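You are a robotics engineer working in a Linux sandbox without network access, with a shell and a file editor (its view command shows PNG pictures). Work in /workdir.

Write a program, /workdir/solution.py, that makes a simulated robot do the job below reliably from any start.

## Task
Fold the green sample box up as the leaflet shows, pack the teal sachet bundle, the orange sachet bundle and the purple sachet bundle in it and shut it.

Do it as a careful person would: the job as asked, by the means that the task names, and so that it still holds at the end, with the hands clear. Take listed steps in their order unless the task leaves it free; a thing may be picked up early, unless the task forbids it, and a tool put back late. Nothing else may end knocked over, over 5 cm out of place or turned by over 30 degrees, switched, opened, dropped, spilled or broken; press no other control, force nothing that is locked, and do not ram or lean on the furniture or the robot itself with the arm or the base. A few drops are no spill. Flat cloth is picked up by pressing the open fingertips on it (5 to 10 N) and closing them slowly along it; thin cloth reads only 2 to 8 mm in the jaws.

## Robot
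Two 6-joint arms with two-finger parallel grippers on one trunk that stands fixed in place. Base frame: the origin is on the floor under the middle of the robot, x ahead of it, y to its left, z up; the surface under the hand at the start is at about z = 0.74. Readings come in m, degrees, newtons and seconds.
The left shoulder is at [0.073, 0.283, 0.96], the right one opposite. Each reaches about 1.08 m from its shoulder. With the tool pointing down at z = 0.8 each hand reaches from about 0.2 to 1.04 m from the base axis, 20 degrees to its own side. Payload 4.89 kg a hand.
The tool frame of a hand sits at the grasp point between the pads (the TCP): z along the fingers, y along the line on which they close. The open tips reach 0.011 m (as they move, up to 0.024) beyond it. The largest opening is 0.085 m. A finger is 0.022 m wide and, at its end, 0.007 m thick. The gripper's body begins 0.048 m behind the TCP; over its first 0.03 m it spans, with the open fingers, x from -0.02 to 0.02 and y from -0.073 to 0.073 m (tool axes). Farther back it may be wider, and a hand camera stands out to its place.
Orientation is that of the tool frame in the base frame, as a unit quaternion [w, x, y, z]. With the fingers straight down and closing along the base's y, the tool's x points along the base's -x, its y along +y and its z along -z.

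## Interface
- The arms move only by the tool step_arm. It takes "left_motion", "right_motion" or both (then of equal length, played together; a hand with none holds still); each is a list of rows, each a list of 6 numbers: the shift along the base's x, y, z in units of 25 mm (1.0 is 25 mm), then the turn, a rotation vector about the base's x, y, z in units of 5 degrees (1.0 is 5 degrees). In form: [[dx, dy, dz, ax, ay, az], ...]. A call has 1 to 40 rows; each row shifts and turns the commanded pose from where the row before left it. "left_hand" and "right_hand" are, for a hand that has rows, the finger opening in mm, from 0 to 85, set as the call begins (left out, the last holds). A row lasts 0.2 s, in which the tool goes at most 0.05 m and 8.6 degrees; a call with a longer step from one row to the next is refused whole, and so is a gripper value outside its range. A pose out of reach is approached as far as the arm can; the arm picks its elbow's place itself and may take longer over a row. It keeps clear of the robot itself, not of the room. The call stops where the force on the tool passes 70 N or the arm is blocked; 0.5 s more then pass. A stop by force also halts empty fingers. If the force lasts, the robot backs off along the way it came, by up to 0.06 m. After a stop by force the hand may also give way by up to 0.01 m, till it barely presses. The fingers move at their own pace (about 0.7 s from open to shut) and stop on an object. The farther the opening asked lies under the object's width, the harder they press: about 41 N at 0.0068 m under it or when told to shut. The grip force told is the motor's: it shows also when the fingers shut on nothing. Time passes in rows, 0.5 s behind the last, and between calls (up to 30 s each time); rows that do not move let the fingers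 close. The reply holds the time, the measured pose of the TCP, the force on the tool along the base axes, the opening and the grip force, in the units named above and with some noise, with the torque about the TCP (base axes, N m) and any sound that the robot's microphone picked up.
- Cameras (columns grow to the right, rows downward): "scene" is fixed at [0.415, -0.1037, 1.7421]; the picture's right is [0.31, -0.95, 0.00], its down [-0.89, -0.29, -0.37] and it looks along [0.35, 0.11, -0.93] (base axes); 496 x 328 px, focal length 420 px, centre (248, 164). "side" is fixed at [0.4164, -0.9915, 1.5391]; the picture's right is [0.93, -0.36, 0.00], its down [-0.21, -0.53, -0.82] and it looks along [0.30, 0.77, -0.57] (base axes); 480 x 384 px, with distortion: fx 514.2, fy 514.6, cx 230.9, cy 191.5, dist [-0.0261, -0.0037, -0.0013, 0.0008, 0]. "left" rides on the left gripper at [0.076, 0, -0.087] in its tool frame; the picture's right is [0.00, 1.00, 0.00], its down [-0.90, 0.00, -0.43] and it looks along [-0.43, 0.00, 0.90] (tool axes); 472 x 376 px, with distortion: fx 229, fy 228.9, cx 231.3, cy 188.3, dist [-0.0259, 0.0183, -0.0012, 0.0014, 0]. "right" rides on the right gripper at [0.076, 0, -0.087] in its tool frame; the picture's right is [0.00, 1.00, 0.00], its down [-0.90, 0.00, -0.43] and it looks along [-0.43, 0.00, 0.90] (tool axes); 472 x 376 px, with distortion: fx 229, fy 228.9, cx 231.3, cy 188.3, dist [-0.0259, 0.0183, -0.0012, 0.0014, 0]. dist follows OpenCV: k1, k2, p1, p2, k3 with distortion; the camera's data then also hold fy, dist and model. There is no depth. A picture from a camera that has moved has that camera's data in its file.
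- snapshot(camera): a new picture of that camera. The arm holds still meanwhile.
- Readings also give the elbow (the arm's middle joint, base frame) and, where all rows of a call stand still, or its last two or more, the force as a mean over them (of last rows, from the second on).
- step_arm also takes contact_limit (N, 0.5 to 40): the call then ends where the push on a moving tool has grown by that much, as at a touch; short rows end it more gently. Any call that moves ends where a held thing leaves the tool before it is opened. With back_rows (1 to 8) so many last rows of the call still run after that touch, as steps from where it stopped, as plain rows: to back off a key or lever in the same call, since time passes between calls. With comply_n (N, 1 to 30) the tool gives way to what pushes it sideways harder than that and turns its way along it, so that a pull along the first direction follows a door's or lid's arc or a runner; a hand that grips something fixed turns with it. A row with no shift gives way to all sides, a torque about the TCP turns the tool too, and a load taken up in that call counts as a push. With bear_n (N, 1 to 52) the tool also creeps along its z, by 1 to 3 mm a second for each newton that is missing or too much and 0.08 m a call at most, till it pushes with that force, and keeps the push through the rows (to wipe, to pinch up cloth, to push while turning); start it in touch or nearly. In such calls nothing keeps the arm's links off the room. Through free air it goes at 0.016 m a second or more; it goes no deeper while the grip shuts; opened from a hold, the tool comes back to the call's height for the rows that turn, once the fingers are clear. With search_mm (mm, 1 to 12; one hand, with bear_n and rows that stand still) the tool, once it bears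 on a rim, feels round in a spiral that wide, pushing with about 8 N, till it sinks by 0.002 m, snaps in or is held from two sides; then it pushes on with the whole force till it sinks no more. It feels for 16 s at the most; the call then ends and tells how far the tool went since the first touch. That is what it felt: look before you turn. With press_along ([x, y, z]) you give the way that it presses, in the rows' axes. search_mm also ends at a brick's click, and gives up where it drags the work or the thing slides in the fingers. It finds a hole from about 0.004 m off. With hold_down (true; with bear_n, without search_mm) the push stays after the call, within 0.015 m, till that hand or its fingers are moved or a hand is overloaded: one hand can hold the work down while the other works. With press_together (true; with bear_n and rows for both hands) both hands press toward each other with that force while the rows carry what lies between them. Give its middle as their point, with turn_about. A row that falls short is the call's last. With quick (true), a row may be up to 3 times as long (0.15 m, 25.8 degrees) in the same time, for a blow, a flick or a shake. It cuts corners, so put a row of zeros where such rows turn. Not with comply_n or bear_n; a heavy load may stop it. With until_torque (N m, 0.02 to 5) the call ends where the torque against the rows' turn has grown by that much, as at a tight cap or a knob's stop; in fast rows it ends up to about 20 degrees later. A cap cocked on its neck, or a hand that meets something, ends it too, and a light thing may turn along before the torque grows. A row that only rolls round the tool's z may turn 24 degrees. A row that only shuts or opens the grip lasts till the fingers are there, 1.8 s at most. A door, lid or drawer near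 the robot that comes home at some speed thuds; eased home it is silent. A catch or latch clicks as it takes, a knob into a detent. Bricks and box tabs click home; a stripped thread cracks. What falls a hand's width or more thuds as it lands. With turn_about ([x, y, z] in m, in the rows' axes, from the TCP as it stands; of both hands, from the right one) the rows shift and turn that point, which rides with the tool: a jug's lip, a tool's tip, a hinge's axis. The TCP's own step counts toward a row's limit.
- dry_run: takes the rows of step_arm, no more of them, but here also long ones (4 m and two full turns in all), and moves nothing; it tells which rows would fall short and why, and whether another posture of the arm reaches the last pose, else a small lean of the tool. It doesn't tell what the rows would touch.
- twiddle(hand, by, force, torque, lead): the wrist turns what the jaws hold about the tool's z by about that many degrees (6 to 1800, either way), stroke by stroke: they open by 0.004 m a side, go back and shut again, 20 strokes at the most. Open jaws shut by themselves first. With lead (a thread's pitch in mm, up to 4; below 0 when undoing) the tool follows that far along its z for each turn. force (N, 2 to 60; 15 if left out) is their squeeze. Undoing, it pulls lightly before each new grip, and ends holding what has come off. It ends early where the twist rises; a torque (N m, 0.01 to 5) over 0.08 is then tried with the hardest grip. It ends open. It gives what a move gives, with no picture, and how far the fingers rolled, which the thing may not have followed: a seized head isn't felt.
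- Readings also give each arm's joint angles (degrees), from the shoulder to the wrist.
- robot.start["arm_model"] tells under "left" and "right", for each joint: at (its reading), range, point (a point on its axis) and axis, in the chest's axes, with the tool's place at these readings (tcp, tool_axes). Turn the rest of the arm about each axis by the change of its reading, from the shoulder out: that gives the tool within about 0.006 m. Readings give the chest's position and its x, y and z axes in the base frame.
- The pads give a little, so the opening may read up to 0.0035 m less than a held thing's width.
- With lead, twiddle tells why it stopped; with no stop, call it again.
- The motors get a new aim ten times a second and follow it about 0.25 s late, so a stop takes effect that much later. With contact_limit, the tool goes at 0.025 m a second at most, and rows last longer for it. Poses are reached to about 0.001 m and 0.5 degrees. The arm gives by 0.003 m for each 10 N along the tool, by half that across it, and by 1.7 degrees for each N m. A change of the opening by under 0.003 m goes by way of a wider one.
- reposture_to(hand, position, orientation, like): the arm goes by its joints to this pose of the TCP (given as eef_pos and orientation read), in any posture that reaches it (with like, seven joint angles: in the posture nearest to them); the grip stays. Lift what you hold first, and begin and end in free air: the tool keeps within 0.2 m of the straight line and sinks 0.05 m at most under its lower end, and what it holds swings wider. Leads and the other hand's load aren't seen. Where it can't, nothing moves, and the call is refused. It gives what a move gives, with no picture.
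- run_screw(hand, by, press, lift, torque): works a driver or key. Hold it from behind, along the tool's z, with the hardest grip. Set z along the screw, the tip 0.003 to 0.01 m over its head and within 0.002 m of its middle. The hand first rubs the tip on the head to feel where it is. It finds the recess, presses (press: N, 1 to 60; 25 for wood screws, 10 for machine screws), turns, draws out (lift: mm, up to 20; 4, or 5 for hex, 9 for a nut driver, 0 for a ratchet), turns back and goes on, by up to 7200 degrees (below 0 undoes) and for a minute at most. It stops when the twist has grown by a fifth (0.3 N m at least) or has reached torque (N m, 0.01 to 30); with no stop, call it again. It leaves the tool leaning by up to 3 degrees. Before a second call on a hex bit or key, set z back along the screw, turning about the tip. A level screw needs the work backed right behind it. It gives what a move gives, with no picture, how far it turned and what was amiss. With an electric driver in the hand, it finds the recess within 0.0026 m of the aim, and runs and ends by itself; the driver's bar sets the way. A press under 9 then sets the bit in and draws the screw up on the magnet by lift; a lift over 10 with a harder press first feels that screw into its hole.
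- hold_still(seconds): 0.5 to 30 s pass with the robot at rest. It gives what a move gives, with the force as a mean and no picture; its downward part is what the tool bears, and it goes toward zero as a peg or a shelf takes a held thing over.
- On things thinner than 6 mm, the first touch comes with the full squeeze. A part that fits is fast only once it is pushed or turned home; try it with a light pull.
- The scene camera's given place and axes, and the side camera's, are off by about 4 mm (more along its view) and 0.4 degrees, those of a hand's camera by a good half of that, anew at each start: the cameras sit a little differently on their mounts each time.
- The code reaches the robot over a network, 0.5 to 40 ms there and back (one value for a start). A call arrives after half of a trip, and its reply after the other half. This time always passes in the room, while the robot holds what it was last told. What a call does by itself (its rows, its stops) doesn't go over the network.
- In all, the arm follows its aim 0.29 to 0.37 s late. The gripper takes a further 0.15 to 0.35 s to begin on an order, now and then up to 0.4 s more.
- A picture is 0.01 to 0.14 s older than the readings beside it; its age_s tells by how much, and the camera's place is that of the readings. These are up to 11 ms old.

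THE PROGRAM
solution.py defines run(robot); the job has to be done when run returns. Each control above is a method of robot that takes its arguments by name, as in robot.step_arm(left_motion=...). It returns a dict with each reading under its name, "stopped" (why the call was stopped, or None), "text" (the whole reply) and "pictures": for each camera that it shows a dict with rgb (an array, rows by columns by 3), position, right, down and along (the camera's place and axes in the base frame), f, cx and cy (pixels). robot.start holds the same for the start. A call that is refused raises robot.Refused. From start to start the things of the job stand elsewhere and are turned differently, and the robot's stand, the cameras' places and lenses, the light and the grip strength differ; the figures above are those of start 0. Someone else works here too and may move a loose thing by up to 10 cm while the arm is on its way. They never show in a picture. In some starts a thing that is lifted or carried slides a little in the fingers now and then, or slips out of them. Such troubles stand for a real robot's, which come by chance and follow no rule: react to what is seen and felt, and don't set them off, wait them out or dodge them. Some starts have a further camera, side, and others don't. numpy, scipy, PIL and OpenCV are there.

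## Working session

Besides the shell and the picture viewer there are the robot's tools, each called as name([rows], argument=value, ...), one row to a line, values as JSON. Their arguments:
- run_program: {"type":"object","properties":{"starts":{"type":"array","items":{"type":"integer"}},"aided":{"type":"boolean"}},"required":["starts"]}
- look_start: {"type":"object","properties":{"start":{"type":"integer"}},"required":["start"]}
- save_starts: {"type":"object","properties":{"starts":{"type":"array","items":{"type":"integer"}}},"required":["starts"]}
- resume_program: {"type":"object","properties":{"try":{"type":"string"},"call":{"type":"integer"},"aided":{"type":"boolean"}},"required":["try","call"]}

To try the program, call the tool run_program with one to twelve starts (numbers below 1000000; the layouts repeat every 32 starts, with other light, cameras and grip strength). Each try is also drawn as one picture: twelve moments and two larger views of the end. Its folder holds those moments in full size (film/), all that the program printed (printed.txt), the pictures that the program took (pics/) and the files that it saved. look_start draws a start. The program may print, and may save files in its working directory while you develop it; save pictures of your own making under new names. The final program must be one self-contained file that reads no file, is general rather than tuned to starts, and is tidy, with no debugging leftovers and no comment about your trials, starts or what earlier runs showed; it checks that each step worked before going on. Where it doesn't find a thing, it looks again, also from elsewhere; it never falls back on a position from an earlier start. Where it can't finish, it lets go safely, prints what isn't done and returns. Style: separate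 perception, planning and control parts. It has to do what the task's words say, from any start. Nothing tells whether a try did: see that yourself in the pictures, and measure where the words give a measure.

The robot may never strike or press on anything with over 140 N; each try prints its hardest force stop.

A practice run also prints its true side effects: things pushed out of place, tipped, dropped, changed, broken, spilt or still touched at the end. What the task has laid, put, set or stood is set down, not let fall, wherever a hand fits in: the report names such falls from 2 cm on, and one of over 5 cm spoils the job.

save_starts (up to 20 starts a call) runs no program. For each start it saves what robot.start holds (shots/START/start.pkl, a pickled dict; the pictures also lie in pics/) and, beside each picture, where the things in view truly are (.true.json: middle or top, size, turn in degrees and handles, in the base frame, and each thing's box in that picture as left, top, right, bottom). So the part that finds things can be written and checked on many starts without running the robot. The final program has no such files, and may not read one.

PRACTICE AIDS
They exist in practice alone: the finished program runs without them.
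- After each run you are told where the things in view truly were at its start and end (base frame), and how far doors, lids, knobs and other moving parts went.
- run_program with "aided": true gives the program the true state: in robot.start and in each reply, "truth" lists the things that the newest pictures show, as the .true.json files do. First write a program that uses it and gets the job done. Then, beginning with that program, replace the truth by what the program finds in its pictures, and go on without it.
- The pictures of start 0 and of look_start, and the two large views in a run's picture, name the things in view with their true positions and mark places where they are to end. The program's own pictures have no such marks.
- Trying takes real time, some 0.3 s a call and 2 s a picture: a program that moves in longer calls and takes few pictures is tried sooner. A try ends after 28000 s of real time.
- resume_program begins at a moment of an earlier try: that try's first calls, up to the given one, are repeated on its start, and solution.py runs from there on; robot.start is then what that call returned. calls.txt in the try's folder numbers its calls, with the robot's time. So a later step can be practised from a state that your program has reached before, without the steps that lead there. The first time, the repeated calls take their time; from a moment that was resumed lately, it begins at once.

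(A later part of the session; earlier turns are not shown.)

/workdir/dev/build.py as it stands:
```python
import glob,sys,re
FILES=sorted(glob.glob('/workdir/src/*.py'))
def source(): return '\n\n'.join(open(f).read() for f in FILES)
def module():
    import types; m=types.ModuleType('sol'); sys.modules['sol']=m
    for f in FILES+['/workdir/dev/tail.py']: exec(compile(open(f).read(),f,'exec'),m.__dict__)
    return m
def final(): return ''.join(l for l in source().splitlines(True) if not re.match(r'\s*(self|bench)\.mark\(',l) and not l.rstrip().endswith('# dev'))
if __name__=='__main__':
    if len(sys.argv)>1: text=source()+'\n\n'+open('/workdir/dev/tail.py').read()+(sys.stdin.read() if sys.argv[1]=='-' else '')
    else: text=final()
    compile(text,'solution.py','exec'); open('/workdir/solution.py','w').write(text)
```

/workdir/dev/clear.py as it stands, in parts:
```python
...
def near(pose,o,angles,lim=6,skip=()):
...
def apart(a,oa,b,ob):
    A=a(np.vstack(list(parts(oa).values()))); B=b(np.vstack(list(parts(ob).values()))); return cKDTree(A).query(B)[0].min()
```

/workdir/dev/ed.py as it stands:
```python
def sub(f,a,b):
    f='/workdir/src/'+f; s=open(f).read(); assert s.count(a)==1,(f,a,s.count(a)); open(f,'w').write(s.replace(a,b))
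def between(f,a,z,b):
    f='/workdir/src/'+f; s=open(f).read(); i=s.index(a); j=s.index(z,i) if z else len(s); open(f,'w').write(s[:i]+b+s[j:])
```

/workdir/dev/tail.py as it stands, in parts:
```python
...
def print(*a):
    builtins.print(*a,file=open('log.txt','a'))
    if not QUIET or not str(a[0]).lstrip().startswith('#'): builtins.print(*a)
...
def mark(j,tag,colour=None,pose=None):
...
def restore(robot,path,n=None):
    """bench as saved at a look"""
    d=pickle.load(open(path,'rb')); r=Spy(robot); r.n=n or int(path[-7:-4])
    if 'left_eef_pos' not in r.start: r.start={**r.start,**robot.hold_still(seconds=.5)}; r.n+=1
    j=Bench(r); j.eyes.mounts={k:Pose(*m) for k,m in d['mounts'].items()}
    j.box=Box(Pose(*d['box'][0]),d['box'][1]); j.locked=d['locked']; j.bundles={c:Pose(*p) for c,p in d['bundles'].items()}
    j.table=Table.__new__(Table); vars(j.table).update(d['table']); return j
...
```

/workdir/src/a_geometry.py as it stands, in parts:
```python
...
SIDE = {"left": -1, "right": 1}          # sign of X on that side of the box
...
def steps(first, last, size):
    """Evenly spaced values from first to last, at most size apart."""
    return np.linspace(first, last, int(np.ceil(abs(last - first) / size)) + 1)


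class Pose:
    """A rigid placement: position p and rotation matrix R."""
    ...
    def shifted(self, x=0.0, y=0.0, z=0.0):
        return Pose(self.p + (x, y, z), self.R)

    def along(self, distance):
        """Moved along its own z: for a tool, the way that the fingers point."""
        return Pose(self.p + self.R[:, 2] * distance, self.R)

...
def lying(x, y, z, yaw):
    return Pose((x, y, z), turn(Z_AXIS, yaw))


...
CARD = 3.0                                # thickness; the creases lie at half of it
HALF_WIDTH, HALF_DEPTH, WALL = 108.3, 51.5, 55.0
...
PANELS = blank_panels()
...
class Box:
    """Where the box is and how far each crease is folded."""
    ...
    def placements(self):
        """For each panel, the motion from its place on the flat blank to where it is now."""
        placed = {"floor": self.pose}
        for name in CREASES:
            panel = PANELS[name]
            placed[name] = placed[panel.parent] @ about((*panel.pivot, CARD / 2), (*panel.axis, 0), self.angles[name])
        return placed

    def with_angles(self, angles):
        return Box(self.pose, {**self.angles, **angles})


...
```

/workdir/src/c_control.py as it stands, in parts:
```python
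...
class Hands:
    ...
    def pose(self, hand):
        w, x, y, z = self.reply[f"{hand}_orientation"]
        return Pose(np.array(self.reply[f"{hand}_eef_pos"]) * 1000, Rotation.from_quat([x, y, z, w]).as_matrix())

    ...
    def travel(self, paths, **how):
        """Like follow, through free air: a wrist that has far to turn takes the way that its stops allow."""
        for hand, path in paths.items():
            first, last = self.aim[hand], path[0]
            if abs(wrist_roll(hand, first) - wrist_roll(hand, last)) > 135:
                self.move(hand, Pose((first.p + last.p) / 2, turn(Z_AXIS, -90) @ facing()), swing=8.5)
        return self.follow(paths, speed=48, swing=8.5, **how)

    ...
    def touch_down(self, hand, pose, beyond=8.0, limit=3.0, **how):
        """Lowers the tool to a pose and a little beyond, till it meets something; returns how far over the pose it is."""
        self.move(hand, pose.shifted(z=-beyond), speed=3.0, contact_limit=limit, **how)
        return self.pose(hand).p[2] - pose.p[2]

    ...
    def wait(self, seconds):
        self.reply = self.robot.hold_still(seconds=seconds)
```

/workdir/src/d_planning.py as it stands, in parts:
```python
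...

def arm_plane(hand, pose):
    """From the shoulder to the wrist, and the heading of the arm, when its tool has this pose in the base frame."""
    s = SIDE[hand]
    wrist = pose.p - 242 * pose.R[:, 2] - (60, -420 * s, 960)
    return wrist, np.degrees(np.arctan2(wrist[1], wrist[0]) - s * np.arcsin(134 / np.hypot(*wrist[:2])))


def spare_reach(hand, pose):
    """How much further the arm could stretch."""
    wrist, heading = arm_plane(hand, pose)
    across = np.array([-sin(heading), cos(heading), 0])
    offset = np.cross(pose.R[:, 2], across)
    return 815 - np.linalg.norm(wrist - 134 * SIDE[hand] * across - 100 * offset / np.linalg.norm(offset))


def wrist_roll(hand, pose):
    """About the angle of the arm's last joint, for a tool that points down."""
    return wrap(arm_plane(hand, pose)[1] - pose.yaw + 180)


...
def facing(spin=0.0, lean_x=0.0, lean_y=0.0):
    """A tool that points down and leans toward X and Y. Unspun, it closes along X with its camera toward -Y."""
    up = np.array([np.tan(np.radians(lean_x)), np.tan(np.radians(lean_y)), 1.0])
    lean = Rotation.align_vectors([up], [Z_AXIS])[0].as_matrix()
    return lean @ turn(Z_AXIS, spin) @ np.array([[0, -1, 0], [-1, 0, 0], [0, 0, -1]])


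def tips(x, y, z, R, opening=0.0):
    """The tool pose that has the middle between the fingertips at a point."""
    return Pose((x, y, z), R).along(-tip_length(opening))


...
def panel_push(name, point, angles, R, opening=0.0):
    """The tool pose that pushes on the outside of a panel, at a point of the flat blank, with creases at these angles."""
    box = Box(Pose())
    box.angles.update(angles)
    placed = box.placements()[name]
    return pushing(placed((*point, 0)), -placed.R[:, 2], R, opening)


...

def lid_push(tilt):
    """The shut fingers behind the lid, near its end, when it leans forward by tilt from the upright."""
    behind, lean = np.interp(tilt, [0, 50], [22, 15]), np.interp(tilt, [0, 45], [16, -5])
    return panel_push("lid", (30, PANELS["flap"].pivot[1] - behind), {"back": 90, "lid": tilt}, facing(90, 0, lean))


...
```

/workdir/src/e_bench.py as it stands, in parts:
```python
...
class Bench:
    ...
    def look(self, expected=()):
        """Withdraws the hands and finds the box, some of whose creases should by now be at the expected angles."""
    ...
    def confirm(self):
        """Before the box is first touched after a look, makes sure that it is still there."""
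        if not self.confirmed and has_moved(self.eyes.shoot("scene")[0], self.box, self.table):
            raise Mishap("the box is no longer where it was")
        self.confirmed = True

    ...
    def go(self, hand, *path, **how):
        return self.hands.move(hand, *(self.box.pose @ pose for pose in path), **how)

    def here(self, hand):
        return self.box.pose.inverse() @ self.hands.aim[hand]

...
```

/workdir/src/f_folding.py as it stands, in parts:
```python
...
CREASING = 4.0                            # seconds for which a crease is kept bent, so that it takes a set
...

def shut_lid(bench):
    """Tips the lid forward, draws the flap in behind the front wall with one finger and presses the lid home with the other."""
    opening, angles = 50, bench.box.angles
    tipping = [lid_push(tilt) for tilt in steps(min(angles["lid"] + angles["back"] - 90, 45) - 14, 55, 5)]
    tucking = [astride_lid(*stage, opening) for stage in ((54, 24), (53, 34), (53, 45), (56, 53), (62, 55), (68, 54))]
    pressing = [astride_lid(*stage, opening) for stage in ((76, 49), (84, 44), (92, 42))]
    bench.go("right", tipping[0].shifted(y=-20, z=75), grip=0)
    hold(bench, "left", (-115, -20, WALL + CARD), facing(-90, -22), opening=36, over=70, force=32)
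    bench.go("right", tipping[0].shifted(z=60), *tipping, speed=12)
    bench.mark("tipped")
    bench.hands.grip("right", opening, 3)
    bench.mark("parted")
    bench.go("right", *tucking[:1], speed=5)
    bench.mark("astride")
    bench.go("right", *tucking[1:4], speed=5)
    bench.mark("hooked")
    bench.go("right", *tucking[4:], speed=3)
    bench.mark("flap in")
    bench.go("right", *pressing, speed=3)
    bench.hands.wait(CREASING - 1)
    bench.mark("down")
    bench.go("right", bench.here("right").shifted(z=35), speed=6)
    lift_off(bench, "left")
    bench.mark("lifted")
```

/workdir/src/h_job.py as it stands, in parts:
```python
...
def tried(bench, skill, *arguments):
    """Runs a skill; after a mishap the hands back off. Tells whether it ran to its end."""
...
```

```bash
cd /workdir; for r in 029 030 031 032 033 034 035; do echo == $r; ls runs/${r}_start22; cat runs/${r}_start22/printed.txt | cut -c1-230 | tail -14; done; grep -A22 "def flap_press" dev/src_old/d_planning.py;  tail -9 runs/047_start24/log.txt; tail -9 runs/047_start7/log.txt
```

```text
== 029
calls.txt
film
film.png
pics
printed.txt
solution.py
#9 342s left wing d[1.  2.  0.5] yaw-1 t0 front=88 back=85? lid=-3 lfe=89? lbe=89 lo=90? lt=94 li=85 lw=147 rfe=89 rbe=89 ro=90 rt=93 ri=86 FL [-1.3 -0.6  0.3] FR [1.8 0.4 0.4]
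#22 373s right wing d[0.  0.  0.5] yaw1 t0 front=88 back=86? lfe=89 lbe=89 lo=90 lt=93 li=86 lw=85? rfe=89? rbe=89 ro=90? rt=92 ri=87 rw=145 FL [-1.4  0.3  0.4] FR [ 1.3 -0.6 -0. ]
#25 379s wings d[0.2 0.3 0.5] yaw0 t0 front=88 back=85 lfe=89 lbe=89 lo=90 lt=93 li=86 lw=85 rfe=89 rbe=89? ro=90? rt=92? ri=87 rw=84? FL [ 0.2  0.1 -0.1] FR [0.5 0.4 0. ]
#29 386s flap pinched d[0.2 0.3 0.5] yaw0 t0 front=88 back=85 lfe=89 lbe=89 lo=90 lt=93 li=86 lw=85 rfe=89? rbe=89? ro=90? rt=92? ri=87? rw=84 FL [-0.3  0.   0.3] FR [ 0.2 -0.1 -0. ]
#32 394s flap bent d[-0.8  2.3  0.5] yaw0 t1 front=87 back=84 lid=-5 flap=105 lfe=89 lbe=89 lo=89 lt=93 li=86 lw=85? rfe=89? rbe=89? ro=90? rt=92 ri=87? rw=84 FL [0.1 2.8 2. ] FR [ 0.7 -2.4  0.5]
#38 403s end d[-0.1 -0.3  0.5] yaw-0 t0 front=88 back=84 flap=55? lfe=89 lbe=89 lo=89 lt=93 li=86 lw=85 rfe=89 rbe=89? ro=90? rt=92? ri=87 rw=84? FL [ 0.4 -0.1  0.8] FR [-0.1  0.4  0.2]
== 030
calls.txt
film
film.png
pics
printed.txt
solution.py
   TEXT right hand out of reach, approached as far as the arm can: row 1 (row 1: joint 3 at its end (1 is at the shoulder); short by 0.012 m and 1.0 degrees)
#13 423s lid bent d[-0.1  0.7  0.5] yaw-0 t1 front=88 back=84 flap=55 lfe=89 lo=89 lt=92 li=87 lw=85 rfe=89? ro=89? rt=92 ri=87? rw=84 FL [ 0.4 -1.5 17. ] FR [ 0.1 -0.  -0.1]
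   STOP stopped in row 5 (right hand): the force on the tool passed its limit at 83 N (the readings are from after the stop); the commanded pose is now the measured one
#16 424s lid rest d[-28.1  -2.7  -0.5] yaw-6 t0 front=88 back=84 flap=59 lfe=89 lo=90 lt=91 li=88 lw=86 rfe=89? ro=89? rt=92 ri=87? rw=74 FL [-0.9 -0.2  3.5] FR [ 0.7  0.3 -0.4]
   TEXT right hand out of reach, approached as far as the arm can: row 3 (row 3: joint 3 at its end (1 is at the shoulder); short by 0.01 m and 4.0 degrees)
   TEXT right hand out of reach, approached as far as the arm can: row 1 (row 1: joint 3 at its end (1 is at the shoulder); short by 0.009 m and 5.0 degrees)
#21 426s flap aimed d[-10.5  19.5  -0.5] yaw13 t0 front=88 back=84 flap=58 lfe=89 lo=89 lt=91 li=88 lw=85 rfe=89? ro=89? rt=92 ri=87? rw=76 FL [-0.1 -0.1 -1.2] FR [-0.8 -1.4  0.2]
#24 430s flap in d[-63.1  36.    8.5] yaw-16 t4 front=84 back=84? lid=40 flap=58? lfe=89 lo=89 lt=91 li=88 lw=85 rfe=89 ro=89 rt=91 ri=88 rw=84 FL [-25.3   8.9  -2.5] FR [ 28.2 -13.9  27.2]
#28 433s both d[-106.8  123.6   66.5] yaw-38 t100 front=84 back=84 lid=16 flap=40? lfe=89 lo=89 lt=91? li=89 lw=85? rfe=89 rbe=89 ro=89 rt=90 ri=89 rw=83 FL [-1.1  0.9  2.1] FR [ 1.2 -1.9 -1.4]
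#30 440s touch d[-106.8  123.6   66.5] yaw-38 t100 front=84 back=84 lid=16 flap=40? lfe=89 lo=89 lt=91? li=89 lw=85? rfe=89 rbe=89? ro=89 rt=90 ri=89 rw=83 FL [-0.6 -0.5  0. ] FR [-0.1 -0.3  0.5]
[-50.6 -37.2  51.1]
#34 447s pressed d[-106.8  123.6   66.5] yaw-38 t100 front=84 back=84 lid=16 flap=40? lfe=89 lo=89 lt=91? li=89 lw=85? rfe=89 rbe=89? ro=89 rt=90 ri=89 rw=83 FL [-0.6 -3.5 12.3] FR [-0.  -0.1 -0.1]
[-50.7 -37.3   4.6]
#40 456s end d[ 0.   0.  66.5] yaw0 t100 front=84 back=84 lid=16 flap=40? lfe=89 lo=89 lt=90 li=89 lw=85 rfe=89 rbe=89? ro=89 rt=90? ri=89? rw=83 FL [ 0.1 -0.   0.1] FR [-0.  -0.   0.1]
== 031
calls.txt
film
film.png
pics
printed.txt
solution.py
#13 426s lid bent d[-12.3 -60.1   0.5] yaw-34 t0 front=88? back=86 lid=4 flap=55 lfe=89 lbe=89 lo=89 lt=92 li=87 lw=59 rfe=89? rbe=89 ro=89? rt=92 ri=87? rw=84 FL [-0.3 -1.4 17.3] FR [0.4 0.9 0.6] sp133
#16 430s lid rest d[-12.3 -60.1   0.5] yaw-34 t1 front=88 back=86 flap=55 lfe=89 lbe=89? lo=90 lt=92 li=87 lw=64 rfe=89? rbe=89? ro=89? rt=92 ri=87? rw=84 FL [-1.4 -1.2 18.4] FR [0.5 0.2 0.3] sp156
#21 438s flap aimed d[ 3.9  5.8 -0.5] yaw-6 t0 front=88 back=86? lid=59 flap=110 lfe=89 lbe=89? lo=90 lt=91 li=88 lw=-62 rfe=89? rbe=89? ro=89? rt=92 ri=88 rw=88 FL [-5.  -2.7  5.8] FR [ 3.2 -1.5  2.9] sp27
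   STOP stopped in row 10 (right hand): the held thing left the tool; the commanded pose is now the measured one
#25 442s flap in d[ 8.2 12.1 -0.5] yaw-10 t0 front=84 back=86? lid=73 flap=95 lfe=89 lbe=89? lo=90 lt=90 li=90 lw=-66 rfe=89 rbe=89? ro=89? rt=92 ri=88? rw=88 FL [-2.1 -1.6  1.2] FR [ 2.1 -2.3  8.3] sp250
#29 445s both d[ 7.7 12.9  0.5] yaw-10 t1 front=84 back=86? lid=76 flap=94 lfe=89 lbe=89? lo=90? lt=90 li=90 lw=-20 rfe=89 rbe=89? ro=89? rt=92 ri=88 rw=88 FL [-0.6  2.1  3.4] FR [ 2.  -4.5  0.7] sp214
#31 452s touch d[ 6.5 11.  10.5] yaw-10 t12 front=84 back=89 lid=94 flap=85 lfe=89 lbe=89? lo=89 lt=90 li=90 lw=-59 rfe=89? rbe=89? ro=89? rt=92 ri=88? rw=89 FL [-1.9  1.4  3.4] FR [-0.4 -0.  -0.2] sp223
[-48.1 -33.8  57.1]
#35 459s pressed d[ 7.  10.2  6.5] yaw-10 t8 front=84 back=90 lid=93 flap=86 lfe=89 lbe=89? lo=89 lt=90 li=90 lw=-59 rfe=89? rbe=89? ro=89? rt=92 ri=88? rw=89 FL [ 1.3  2.6 14.9] FR [0.  0.1 0. ] sp999
[-47.9 -31.1  55.9]
#41 469s end d[-0.  -0.5 -0.5] yaw0 t0 front=84? back=90? lid=90 flap=89 lfe=89 lbe=89? lo=89 lt=90 li=90 lw=-32 rfe=89 rbe=89? ro=90 rt=92 ri=88 rw=89 FL [-0.  0. -0.] FR [-0.1  0.1  0. ] sp198
== 032
calls.txt
film
film.png
pics
printed.txt
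solution.py
  File "solution.py", line 13, in run
    j.go('left',p.shifted(z=30),p,speed=15); j.mark('both')
    ~~~~^^^^^^^^^^^^^^^^^^^^^^^^^^^^^^^^^^^
  File "/workdir/src/e_job.py", line 16, in go
    return self.hands.move(hand, *(self.box.pose @ pose for pose in path), **how)
           ~~~~~~~~~~~~~~~^^^^^^^^^^^^^^^^^^^^^^^^^^^^^^^^^^^^^^^^^^^^^^^^^^^^^^^
  File "/workdir/src/c_control.py", line 87, in move
    return self.follow({hand: list(path)}, grips=None if grip is None else {hand: grip}, **how)
           ~~~~~~~~~~~^^^^^^^^^^^^^^^^^^^^^^^^^^^^^^^^^^^^^^^^^^^^^^^^^^^^^^^^^^^^^^^^^^^^^^^^^
  File "/workdir/src/c_control.py", line 63, in follow
    stopped = self._call(rows, grips or {}, **options)
  File "/workdir/src/c_control.py", line 45, in _call
    raise Mishap(stopped or "an arm fell short of its pose")
sol.Mishap: an arm fell short of its pose
== 033
calls.txt
film
film.png
pics
printed.txt
solution.py
#7 410s moved d[ 0.3 -0.  -0.5] yaw-0 t0 front=88? back=84? flap=55? lfe=89 lbe=89 lo=89 lt=93 li=86 lw=85 rfe=89 ro=89 rt=92 ri=87 rw=84 FL [0.8 0.3 0.3] FR [ 0.7 -0.   0.6] sp235
#12 420s leaning d[ 4.4  0.9 -0.5] yaw-0 t0 front=88 back=91 lid=40 flap=62 lfe=89? lbe=89? lo=89? lt=92 li=86? lw=87 rfe=89 ro=90 rt=92 ri=87 rw=87 FL [-0.6 -1.6 -0.6] FR [ 0.1 -0.5  5.1] sp96
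#16 426s flap aimed d[ 8.7 21.8 -0.5] yaw-0 t0 front=88 back=91 lid=66 flap=62 lfe=89 lbe=89? lo=90 lt=92 li=87 lw=88 rfe=89? ro=90? rt=92 ri=87? rw=88 FL [-1.1  0.6 -0.3] FR [ 0.9 -0.8  1.9] sp121
#19 428s flap in d[ 7.8 23.9 -0.5] yaw1 t0 front=88 back=91 lid=74 flap=62 lfe=89 lbe=89? lo=90 lt=92 li=87 lw=88 rfe=89 ro=90? rt=92? ri=87? rw=88 FL [-0.2 -0.4 -0.5] FR [ 0.1 -0.6  0.9] sp154
#22 430s released d[ 7.8 23.9 -0.5] yaw1 t0 front=88 back=91 lid=71 flap=59 lfe=89 lbe=89? lo=90 lt=92 li=87 lw=88 rfe=89 ro=90? rt=92? ri=87? rw=88 FL [0.  0.3 2.9] FR [-0.7  0.1 -0.1] sp273
#25 433s down d[ 5.6 14.9 -0.5] yaw1 t0 front=88 back=91 lid=83 flap=56 lfe=89 lbe=89? lo=90 lt=92 li=87 lw=89 rfe=89 ro=90? rt=92 ri=87? rw=88? FL [-0.2  1.5  2.7] FR [0.5 0.4 0.6] sp161
#27 437s touch d[ 5.6 14.9 -0.5] yaw1 t0 front=88 back=91 lid=85 flap=40 lfe=89 lbe=89? lo=90 lt=92 li=87 lw=89 rfe=89? ro=90? rt=92 ri=87? rw=89 FL [-0.  -0.4  0.2] FR [ 0.6 -0.   2. ] sp193
[ 19.1 -35.1  65.7]
#32 445s pressed d[ 5.6 14.9 -0.5] yaw1 t0 front=88 back=91 lid=86 flap=30 lfe=89? lbe=89? lo=90? lt=92 li=87? lw=89 rfe=89 ro=90 rt=92 ri=87 rw=89 FL [ 0.2 -0.  -0. ] FR [ 0.3 -3.  14.1] sp169
[ 19.4 -34.8  63.3]
#38 455s end d[ 0.   0.  -0.5] yaw-0 t0 front=88? back=91? lid=54? flap=47 lfe=89 lbe=89? lo=90 lt=92 li=87 lw=88 rfe=89 ro=90 rt=92 ri=87 rw=88 FL [-0.2 -0.1  0.1] FR [ 0.1  0.  -0.1] sp188
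== 034
calls.txt
film
film.png
pics
printed.txt
solution.py
#7 410s moved d[ 0.3 -0.  -0.5] yaw-0 t0 front=88? back=84? flap=55? lfe=89 lbe=89 lo=89 lt=93 li=86 lw=85 rfe=89 ro=89 rt=92 ri=87 rw=84 FL [0.7 0.1 0.3] FR [ 0.7 -0.   0.6] sp235
#12 420s leaning d[ 3.3 -0.1 -0.5] yaw-0 t0 front=88 back=91 lid=26 flap=97 lfe=89? lbe=89? lo=89? lt=93 li=86? lw=85 rfe=89 ro=90 rt=92 ri=87 rw=84 FL [-0.1  0.1  0.3] FR [ 1.1 -0.8  4.7] sp101
#16 425s flap aimed d[ 0.6 14.   0.5] yaw8 t0 front=88 back=91 lid=53 flap=92 lfe=89? lbe=89? lo=90 lt=93 li=86 lw=88 rfe=89 ro=90? rt=92 ri=87? rw=88 FL [-0.2  1.2  0.1] FR [0.9 0.1 1.1] sp122
#19 428s flap in d[-1.4 17.  -0.5] yaw10 t0 front=88 back=91 lid=68 flap=76 lfe=89 lbe=89? lo=90 lt=93 li=86 lw=88 rfe=89 ro=90? rt=92? ri=87? rw=88 FL [0.7 1.3 1.5] FR [ 0.2 -0.9  0. ] sp158
#22 430s released d[-2.4 16.  -0.5] yaw10 t0 front=88 back=91 lid=67 flap=59 lfe=89 lbe=89? lo=90 lt=93 li=86 lw=88 rfe=89 ro=90? rt=92? ri=87? rw=88 FL [0.  0.7 1.4] FR [ 1.2  0.3 -1. ] sp277
#25 432s down d[-4.4 15.1 -0.5] yaw10 t0 front=88 back=91 lid=83 flap=57 lfe=89 lbe=89? lo=90 lt=93 li=86 lw=89 rfe=89 ro=90? rt=92 ri=87? rw=88? FL [-0.4  0.1  4.5] FR [-0.2 -0.1  0.2] sp166
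#27 438s touch d[-4.4 15.1 -0.5] yaw10 t0 front=88 back=91 lid=85 flap=42 lfe=89 lbe=89? lo=90 lt=93 li=86 lw=89 rfe=89? ro=90? rt=92 ri=87? rw=89 FL [-0.3  0.2  1.7] FR [ 1.1 -0.   2.9] sp194
[ 20.8 -34.9  65.8]
#32 448s pressed d[-4.4 15.1 -0.5] yaw10 t0 front=88 back=91 lid=86 flap=30 lfe=89? lbe=89? lo=90? lt=93? li=86? lw=89 rfe=89 rbe=89 ro=90 rt=92 ri=87 rw=89 FL [-0.1  0.   0.1] FR [ 0.7 -3.  14.1] sp167
[ 20.7 -35.   63.3]
#38 457s end d[ 0.3 -0.4 -0.5] yaw-0 t0 front=88? back=91? lid=54? flap=47? lfe=89 lbe=89? lo=90 lt=93 li=86 lw=88 rfe=89 rbe=89 ro=90 rt=92 ri=87 rw=88 FL [-0.  -0.  -0.1] FR [ 0.1 -0.1  0. ] sp188
== 035
calls.txt
film
film.png
pics
printed.txt
solution.py
#7 410s moved d[ 0.1 -0.3 -0.5] yaw0 t0 front=88 back=84 flap=55 lfe=89? lbe=89? lo=89? lt=93? li=86? lw=85 rfe=89 rbe=89 ro=89 rt=92 ri=87 rw=84 FL [0.8 0.2 0.3] FR [ 0.1 -0.6 -0.3] sp235
#11 418s leaning d[ 0.1 -0.3 -0.5] yaw0 t0 front=88 back=91 lid=17 flap=115 lfe=89? lbe=89 lo=89? lt=93 li=87 lw=85 rfe=89? rbe=89? ro=90 rt=92 ri=87 rw=84 FL [ 0.2 -0.7 -0.6] FR [ 1.2 -1.1  2.4] sp4
#14 420s wedged d[ -0.1 -11.3  -0.5] yaw0 t0 front=88 back=91 lid=14 flap=125 lfe=89? lbe=89? lo=90 lt=93 li=87 lw=85 rfe=89? rbe=89? ro=90? rt=92 ri=87 rw=84 FL [-0.2  0.2 -0.1] FR [0.1 0.5 3.9] sp75
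#17 424s flap in d[ 1.  -1.3 -0.5] yaw0 t0 front=88 back=91 lid=62 flap=120 lfe=89 lbe=89? lo=90? lt=93 li=87 lw=88 rfe=89 rbe=89? ro=90? rt=92 ri=87? rw=88 FL [ 0.8 -0.6 -0.6] FR [ 0.8 -0.8  2.9] sp75
   STOP stopped in row 7 (right hand): the held thing left the tool; the commanded pose is now the measured one
#21 427s released d[ 0.1 -0.3 -0.5] yaw0 t0 front=84 back=91 lid=76 flap=98 lfe=89 lbe=89? lo=90? lt=93 li=87 lw=88 rfe=89 rbe=89? ro=90? rt=92 ri=87? rw=88 FL [0.5 0.2 0.7] FR [-0.2 -0.6  3.2] sp83
#25 433s down d[ 0.1 -0.3 -0.5] yaw0 t0 front=84 back=91 lid=91 flap=89 lfe=89 lbe=89? lo=90? lt=93 li=87 lw=89 rfe=89 rbe=89? ro=90? rt=92 ri=87? rw=89 FL [-0.   0.2  0.1] FR [ 0.7 -0.5  3. ] sp83
#28 435s lifted d[ 0.1 -0.3 -0.5] yaw0 t0 front=84 back=91 lid=91 flap=89 lfe=89 lbe=89? lo=90? lt=93 li=87? lw=89 rfe=89 rbe=89? ro=90? rt=92 ri=87 rw=89 FL [-0.4  0.2 -0.5] FR [-0.1  0.2 -0.6] sp81
#30 439s touch d[ 0.1 -0.3 -0.5] yaw0 t0 front=84 back=91 lid=91 flap=88 lfe=89 lbe=89? lo=90? lt=93 li=87? lw=89 rfe=89 rbe=89? ro=90? rt=92 ri=87 rw=89 FL [ 0.   0.4 -0.4] FR [-0.  -0.2  2.9] sp105
[ -0. -35.  52.]
#34 445s pressed d[ 0.1 -0.3 -0.5] yaw0 t0 front=84 back=91 lid=92 flap=88 lfe=89 lbe=89? lo=90? lt=93 li=87? lw=89 rfe=89 rbe=89? ro=90? rt=92 ri=87 rw=89 FL [ 0.  -0.  -0.2] FR [ 2.2 -3.7 15.8] sp999
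[  0.  -34.4  53.5]
#40 476s end d[ 0.3 -0.3 -0.5] yaw0 t0 front=84 back=91 lid=92 flap=88 lfe=89? lbe=89? lo=90? lt=93 li=87? lw=89 rfe=89 rbe=89? ro=90 rt=92 ri=87 rw=89 FL [-0.  -0.   0.1] FR [-0.   0.1  0. ] sp120
def flap_press(hand, tilt, flap, opening):
    """The upright open tool with its front fingertip on the flap, on which the tip rolls as the flap turns."""
    rolled = np.interp(tilt + flap, [50, 146], [41, 31])
    touch = lid_frames(tilt, flap)["flap"]((0, PANELS["flap"].pivot[1] + rolled, -3.5))
    return tips(*touch, facing(90 * SIDE[hand]), opening).shifted(y=opening / 2 + 3.5, z=-3.5)


def wedge_grip(hand, tilt, opening=36.0, flap=118.0):
    """The tool that has lid and flap between its fingertips, folded to a wedge."""
    half = (180 - flap) / 2
    ridge = lid_frames(tilt, flap)["lid"]((0, PANELS["flap"].pivot[1], CARD / 2))
    depth = (opening / 2 * cos(half) - CARD / 2) / sin(half)
    return tips(*ridge, facing(90 * SIDE[hand], 0, half - tilt), opening).along(depth)


def lid_press(hand, tilt, lean, opening=36.0):
    """The open tool with the inner edge of its rear fingertip on the lid."""
    R = facing(90 * SIDE[hand], 0, lean)
    touch = lid_frames(tilt, 0)["lid"]((0, PANELS["flap"].pivot[1] - 32, 0))
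    return tips(*(touch + opening / 2 * np.array([0, -cos(lean), sin(lean)])), R, opening)


def front_pinch(hand, angle, x, height=24.0, lean=0.0):
#424 894s wedged d[ -1.  -34.8   0.5] yaw-0 t0 front=90 back=91 lid=-6 flap=60 lw=83 rw=83 FL [0.2 0.1 0.3] FR [0.6 1.1 2.6] sp171
#425 898s flap in d[ -1.  -34.8   7.5] yaw-0 t8 front=90 back=91 lid=45 flap=72 lw=88 rw=88 FL [ 0.3  0.3 -0.1] FR [ 3.3 -3.1 22.9] sp171
#426 900s released d[ -2.  -28.8  24.5] yaw-0 t28 front=90 back=91 lid=59 flap=25 lw=88 rw=88 FL [-0.  -0.5  0.6] FR [ 1.4  8.2 26.7] sp181
#428 907s down d[-1.9  7.2 -0.5] yaw-0 t0 front=91 back=90 lid=90 flap=-84 lw=89 rw=89 FL [ 0. -0. -0.] FR [ 0.4 -2.1  5.4] sp181
   #429 STOP stopped in row 4 (right hand): the held thing left the tool; the commanded pose is now the
#430 910s lifted d[-2.9 15.2 -0.5] yaw-0 t0 front=91 back=90 lid=69 flap=-47 lw=88 rw=88 FL [0.9 0.3 0.4] FR [ 0.4 -0.2  1.1] sp178
#434 913S LOOK [679.2 -27.7] -89.8 err[-0.7 -0.5] 0.0 ov0.80 front=87/91? back=89/90? lid=122/54 flap=90/-34 lw=88/88 rw=91/88 cpu112
   !!!! NET ['lid', 'flap']
Not done: shutting the box (the lid does not stay shut)
#324 672S LOOK [646.  -48.3] -87.9 err[-0.3 -0.4] 0.3 ov0.67 front=90/89? back=82/82? flap=70/58 lw=85/84 rw=89/85 cpu80
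#327 687s leaning d[-0.   8.  26.5] yaw-0 t32 front=89 back=83 lid=72 flap=35 lw=88 rw=88 FL [-0.7  0.1  0.4] FR [-0.5 -0.1  3.7] sp140
#328 689s wedged d[ 0.1 11.  30.5] yaw-0 t37 front=89 lid=86 flap=5 lw=88 rw=88 FL [-0.   0.  -0.2] FR [-0.3 -0.6  4.6] sp196
#329 693s flap in d[-1.  35.  -0.5] yaw-0 t0 front=89 lid=78 flap=9 lw=88 rw=88 FL [ 0.1 -0.2  0.3] FR [-0.4 -0.3  1.6] sp196
#330 695s released d[-2.  36.1 -0.5] yaw-0 t0 front=89 back=91 lid=81 flap=-43 lw=89 rw=89 FL [-0.4  0.1  0.2] FR [-1.  -1.   2.4] sp205
#332 701s down d[-2.  36.1 -0.5] yaw-0 t0 front=89 back=91 lid=89 flap=-50 lw=89 rw=89 FL [-0.  -0.   0.1] FR [ 0.5 -2.6  8.4] sp205
#333 703s lifted d[-2.1 31.1 -0.5] yaw-0 t0 front=89 back=91 lid=71 flap=-34 lw=88 rw=88 FL [ 0.8 -0.3  0. ] FR [0.7 0.1 0.7] sp203
#337 706S LOOK [674.1 -52.7] -87.3 err[-0.8  0.6] 0.3 ov0.88 front=90/89? back=92/91? lid=53/54 flap=-7/-6 lw=85/88 rw=90/88 cpu86
Not done: shutting the box (the lid does not stay shut)
```

```bash
cd /workdir/dev; python3 - <<'E'
from ed import *
between('d_planning.py','def lid_push','def front_pinch','''def lid_frame(tilt):
    """The placement of the lid when it leans forward from the upright by tilt."""
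    return Box(Pose()).with_angles({"back": 90, "lid": tilt}).placements()["lid"]


def over_ridge(tilt, lean, depth):
    """The tool that has the crease between lid and flap so deep between its fingers."""
    return tips(*lid_frame(tilt)((10, RIDGE, CARD / 2)), facing(90, 0, lean), RIDGE_GRIP).along(depth)


def astride_ridge(tilt, lean):
    """The tool with its rear fingertip on the lid. The more it leans forward, the farther the other one bends the flap."""
    R = facing(90, 0, lean)
    return tips(*(lid_frame(tilt)((10, RIDGE - 32, 0)) + RIDGE_GRIP / 2 * R[:, 1] * -np.sign(R[1, 1])), R, RIDGE_GRIP)


''')
sub('d_planning.py','def arm_plane','''RIDGE = PANELS["flap"].pivot[1]           # Y of the flap's crease on the flat blank
RIDGE_GRIP = 36.0                         # the opening that bends the flap enough to pass behind the front wall


def arm_plane''')
between('f_folding.py','def shut_lid',None,'''def shut_lid(bench):
    """Folds lid and flap to a wedge between the fingers, leads the flap in behind the front wall and presses the lid home.

    Till the lid leans far enough to be pressed from above, the other hand keeps the box from sliding off the table.
    """
    angles = bench.box.angles
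    first = min(angles["lid"] + 1.55 * (angles["back"] - 90), 12)
    stop = panel_push("front", (10, -HALF_DEPTH - 38), angles, facing(0, 0, -62), 85)
    bench.hands.travel({"left": [bench.box.pose @ stop.shifted(y=-45, z=70)], "right": [bench.box.pose @ over_ridge(first, -8, -55)]},
                       grips={"left": 85, "right": RIDGE_GRIP})
    bench.confirm()
    bench.go("left", stop.shifted(y=-20), stop, speed=12)
    bench.mark("stop")
    bench.go("right", over_ridge(first, -8, -20), over_ridge(12, -5, -10), speed=6)
    bench.mark("t12")
    bench.go("right", over_ridge(29, 0, 2), speed=6)
    bench.mark("t29")
    bench.go("right", astride_ridge(34, -3), speed=6)
    bench.mark("wedged")
    bench.go("right", astride_ridge(42, -11), speed=6)
    bench.mark("t42")
    bench.go("left", stop.shifted(y=-50), stop.shifted(x=-230, y=-90, z=40))
    bench.mark("left off")
    bench.go("right", *[astride_ridge(tilt, 31 - tilt) for tilt in steps(42, 58, 2)])
    bench.mark("t58")
    bench.go("right", *[astride_ridge(tilt, 31 - tilt) for tilt in steps(58, 68, 2)])
    bench.mark("flap in")
    bench.go("right", *[astride_ridge(68 + 9 * part, -37 + 43 * part) for part in steps(0, 1, 0.12)])
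    bench.mark("released")
    bench.go("right", *[astride_ridge(tilt, 6) for tilt in steps(77, 93, 2)])
    bench.hands.wait(CREASING - 1)
    bench.mark("down")
    bench.go("right", bench.here("right").shifted(z=35), speed=6)
    bench.mark("lifted")
''')
E
cat > t7.py <<'E'
from clear import *
base=dict(front=90,back=90)
for s in SIDE: base.update({f'{s} outer':90,f'{s} top':90,f'{s} inner':90,f'{s} front ear':89,f'{s} back ear':89,f'{s} wing':85})
stop = panel_push("front", (10, -HALF_DEPTH - 38), base, facing(0, 0, -62), 85)
B=lying(755,-20,740,-90)
print(stop.p,near(stop,85,base),spare_reach('left',B@stop),wrist_roll('left',B@stop))
for p,A in [(over_ridge(-12.4,-8,-55),(82,0,55)),(over_ridge(-12.4,-8,-20),(82,0,55)),(over_ridge(12,-5,-10),(90,12,55)),(over_ridge(29,0,2),(90,29,70)),(astride_ridge(34,-3),(90,34,118)),(astride_ridge(42,-11),(90,42,118)),(astride_ridge(58,-27),(90,58,118)),(astride_ridge(68,-37),(90,68,118)),(astride_ridge(72,-18),(90,72,104)),(astride_ridge(77,6),(90,77,100)),(astride_ridge(93,6),(90,91,89))]:
    print(A,p.along(22.7).p,'apart',round(apart(stop,85,p,36)),'sp',round(spare_reach('right',B@p)),round(wrist_roll('right',B@p)),near(p,36,{**base,**dict(zip(('back','lid','flap'),A))}))
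print(facing(90,0,-20))
E
python3 t7.py
```

```text
[ 10.  -67.6  33.5] camera/table -20 250.63263328259927 -34.739537390489545
(82, 0, 55) [ 10.   65.2 208.3] apart 173 sp 65 -71 
(82, 0, 55) [ 10.   70.1 173.6] apart 158 sp 71 -71 pad/flap -1
(90, 12, 55) [ 10.   29.9 163.9] apart 121 sp 95 -71 pad/flap 4
(90, 29, 70) [ 10.    3.2 141.6] apart 89 sp 102 -70 
(90, 34, 118) [ 10.   -3.  112.5] apart 68 sp 127 -70 
(90, 42, 118) [ 10.  -10.3 104.3] apart 50 sp 169 -69 
(90, 58, 118) [ 10.  -21.1  85.4] apart 7 sp 239 -66 
(90, 68, 118) [ 10.  -25.   72.4] apart 1 sp 269 -65 
(90, 72, 104) [ 10.  -29.5  73.3] apart 6 sp 217 -67 pad/flap 5
(90, 77, 100) [ 10.  -31.9  75.1] apart 36 sp 121 -70 
(90, 91, 89) [ 10.  -34.   56.4] apart 28 sp 126 -70 
[[ 1.  -0.   0. ]
 [-0.  -0.9  0.3]
 [-0.  -0.3 -0.9]]
```

```bash
cd /workdir/dev; python3 - <<'E'
from ed import *
sub('d_planning.py',' * R[:, 1] * -np.sign(R[1, 1]))',' * R[:, 1])')
E
cd ..; grep -n "def astride_ridge" -A4 src/d_planning.py; python3 dev/build.py - <<'E'
def run(robot):
    j=restore(robot,'/workdir/runs/048_start22/state_332.pkl',328); j.look()
    j.shoot=('stop','wedged','t58','flap','down'); j.cams=('scene',)
    m=Bench.mark
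    def mk(s,tag,*a):
        if tag!='look': s.hands.wait(.5)
        m(s,tag,*a)
    Bench.mark=mk
    tried(j,shut_lid); j.look({"lid": 90, "flap": 90})
E
```

```text
91:def astride_ridge(tilt, lean):
92-    """The tool with its rear fingertip on the lid. The more it leans forward, the farther the other one bends the flap."""
93-    R = facing(90, 0, lean)
94-    return tips(*(lid_frame(tilt)((10, RIDGE - 32, 0)) + RIDGE_GRIP / 2 * R[:, 1]), R, RIDGE_GRIP)
95-
```

resume_program(try="047_start22", call=328, aided=true)

```text
start 22: the program ran to its end; ended at 698 s after 40 calls; force stops 0; side effects: none; picture: runs/050_start22/film.png
truly, at the start (base frame, m): green sample box middle [0.752, -0.021, 0.741], turned -67.0 degrees; teal sachet bundle middle [0.996, 0.259, 0.751], turned 124.0 degrees; green sample box inside top [0.756, -0.02, 0.743], turned -67.0 degrees; orange sachet bundle middle [0.826, 0.293, 0.751], turned -156.0 degrees; purple sachet bundle middle [0.91, -0.363, 0.751], turned 117.0 degrees; green sample box left inner wall middle [0.675, 0.16, 0.741], turned to 0.0 degrees (shut 90.0, open 0.0); green sample box left wall top middle [0.686, 0.132, 0.741], turned to 0.0 degrees (shut 90.0, open 0.0); green sample box left front ear middle [0.631, 0.065, 0.741], turned to -0.0 degrees (shut 90.0, open 0.0); green sample box left outer wall middle [0.698, 0.104, 0.741], turned to -0.0 degrees (shut 90.0, open 0.0); green sample box left back ear middle [0.773, 0.126, 0.741], turned to 0.0 degrees (shut 90.0, open 0.0); green sample box right front ear middle [0.731, -0.169, 0.741], turned to -0.0 degrees (shut 90.0, open 0.0); green sample box right inner wall middle [0.829, -0.202, 0.741], turned to 0.0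 degrees (shut 90.0, open 0.0); green sample box right wall top middle [0.818, -0.175, 0.741], turned to 0.0 degrees (shut 90.0, open 0.0); green sample box right outer wall middle [0.805, -0.146, 0.741], turned to -0.0 degrees (shut 90.0, open 0.0); green sample box left lid wing middle [0.85, 0.148, 0.741], turned to 0.0 degrees (shut 90.0, open 0.0); green sample box front wall middle [0.679, -0.052, 0.741], turned to 0.0 degrees (shut 90.0, open 0.0)
truly, at the end (base frame, m): green sample box middle [0.704, -0.028, 0.741], turned -90.0 degrees; teal sachet bundle middle [0.709, 0.037, 0.754], turned 176.0 degrees; green sample box inside top [0.708, -0.028, 0.743], turned -90.0 degrees; orange sachet bundle middle [0.704, -0.101, 0.754], turned 180.0 degrees; purple sachet bundle middle [0.705, -0.033, 0.754], turned -179.0 degrees; green sample box left wall top middle [0.704, 0.077, 0.797], turned to 82.9 degrees (shut 90.0, open 0.0); green sample box right wall top middle [0.703, -0.133, 0.796], turned to 91.7 degrees (shut 90.0, open 0.0); green sample box left lid wing middle [0.7, 0.07, 0.792], turned to 88.4 degrees (shut 90.0, open 0.0); green sample box right lid wing middle [0.7, -0.125, 0.792], turned to 88.4 degrees (shut 90.0, open 0.0); green sample box lid middle [0.706, -0.028, 0.811], turned to 72.3 degrees (shut 90.0, open 0.0); green sample box left outer wall middle [0.704, 0.081, 0.769], turned to 89.5 degrees (shut 90.0, open 0.0); green sample box right outer wall middle [0.703, -0.136, 0.769], turned to 89.5 degrees (shut 90.0, open 0.0); green sample box left front ear middle [0.672, 0.077, 0.77], turned to 89.4 degrees (shut 90.0, open 0.0); green sample box right inner wall middle [0.703, -0.129, 0.77], turned to 87.6 degrees (shut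 90.0, open 0.0); green sample box right back ear middle [0.732, -0.133, 0.767], turned to 89.4 degrees (shut 90.0, open 0.0); green sample box tuck flap middle [0.655, -0.028, 0.8], turned to 98.4 degrees (shut 90.0, open 0.0)
truly, parts that move: green sample box left inner wall turns from 90 (shut) to 0 (open) degrees: 0 at the start, 0 to 96.4 on the way, 96.3 at the end; green sample box left wall top turns from 90 (shut) to 0 (open) degrees: 0 at the start, 0 to 82.9 on the way, 82.9 at the end; green sample box left front ear turns from 90 (shut) to 0 (open) degrees: -0 at the start, -0 to 89.4 on the way, 89.4 at the end; green sample box left outer wall turns from 90 (shut) to 0 (open) degrees: -0 at the start, -0 to 89.5 on the way, 89.5 at the end; green sample box left back ear turns from 90 (shut) to 0 (open) degrees: 0 at the start, 0 to 89.7 on the way, 89.5 at the end; green sample box right front ear turns from 90 (shut) to 0 (open) degrees: -0 at the start, -0 to -0 on the way, -0 at the end; green sample box right inner wall turns from 90 (shut) to 0 (open) degrees: 0 at the start, 0 to 95.7 on the way, 87.6 at the end; green sample box right wall top turns from 90 (shut) to 0 (open) degrees: 0 at the start, 0 to 91.7 on the way, 91.7 at the end
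#332 647S LOOK [703.4 -29.6] -89.9 err[-0.9  1.3] 0.2 ov0.85 front=94/0? back=82/0? flap=55/57 lw=84/85 rw=82/79 cpu5
#336 658s stop d[-0.6  1.6 -0.5] yaw-0 t0 front=91 back=83 flap=57 FL [ 0.2 -0.3  0. ] FR [-0.1  0.   0.2] sp112
#339 662s t12 d[-0.6  1.6 -0.5] yaw-0 t0 front=91 back=91 lid=7 flap=71 rw=79 FL [ 0.2  0.2 -0.2] FR [0.1 0.4 0.8] sp112
#341 665s t29 d[-1.6  1.6 -0.5] yaw-0 t0 front=91 back=91 lid=20 flap=83 lw=85 rw=79 FL [-0.3 -0.3  0.1] FR [1.2 0.5 2.9] sp145
#343 668s wedged d[-1.6  1.6 -0.5] yaw-0 t0 front=91 back=91 lid=30 flap=112 lw=85 rw=82 FL [ 0.1 -0.1  0.1] FR [-0.1 -1.5  7.7] sp155
#346 670s t42 d[-1.6  1.6 -0.5] yaw-0 t0 front=91 back=91 lid=38 flap=113 lw=87 rw=87 FL [ 0.  -0.1  0. ] FR [ 0.4 -0.2  4.4] sp190
#348 673s left off d[-1.6  1.6 -0.5] yaw-0 t0 front=91 back=91 lid=38 flap=112 lw=87 rw=87 FL [-0.   0.1 -0.4] FR [ 0.1 -0.2  3.9] sp292
#350 677s t58 d[-1.6  1.6 -0.5] yaw-0 t0 front=91 back=91 lid=54 flap=112 lw=88 rw=88 FL [ 0.   0.3 -0.3] FR [ 1.  -1.7  4.1] sp217
#353 680s flap in d[-1.6  2.6 -0.5] yaw-0 t0 front=91 back=91 lid=65 flap=110 lw=88 rw=88 FL [-0.2 -0.2 -0.1] FR [-0.3  0.1  2.4] sp287
   #355 STOP stopped in row 6 (right hand): the held thing left the tool; the commanded pose is now the
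#357 684s released d[-1.6  2.6 -0.5] yaw-0 t0 front=84 back=91 lid=73 flap=98 lw=88 rw=88 FL [ 0.3  0.3 -0. ] FR [-0.3  1.   6.6] sp170
#360 691s down d[-1.6 -0.4 -0.5] yaw-0 t0 front=84 back=91 lid=73 flap=98 lw=88 rw=88 FL [-0.2 -0.   0.1] FR [ 0.3  6.8 31.4] sp170
   #362 STOP stopped in row 6 (right hand): the held thing left the tool; the commanded pose is now the
#364 695s lifted d[-1.6  0.6 -0.5] yaw-0 t0 front=84 back=91 lid=72 flap=98 lw=88 rw=88 FL [-0.3  0.2  0.1] FR [ 0.1 -0.   0.3] sp168
#368 698S LOOK [702.5 -28.4] -90.0 err[-0.4  1.2] -0.2 ov0.89 front=88/84? back=90/91? lid=73/72 flap=96/98 lw=84/88 rw=83/88 cpu13
```

```bash
cd /workdir; python3 dev/build.py - <<'E'
def run(robot):
    j=restore(robot,'/workdir/runs/048_start22/state_332.pkl',328); j.look(); bench=j
    R=facing(0,0,-24)
    for col,x,f in (('orange',66,4),('teal',-62,2)):
        s=np.sign(x)
        bench.go('right',tips(x,4,95,R),grip=0)
        bench.go('right',tips(x,4,38,R),speed=20)
        h=bench.hands.touch_down('right',bench.box.pose@tips(x,4,29.5,R),limit=f); bench.hands.wait(.5)
        j.mark(f'touch {h:.1f}'); j.mark('b',col)
        bench.go('right',bench.here('right').shifted(x=-10*s),speed=3); bench.hands.wait(.5)
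        j.mark('dragged'); j.mark('b',col); j.mark('b','purple')
        bench.go('right',tips(x-10*s,4,95,R))
    j.look()
    j.shoot=('wedged','flap','down'); j.cams=('scene',)
    tried(j,shut_lid); j.look({"lid": 90, "flap": 90})
E
```

```text
(no output)
```

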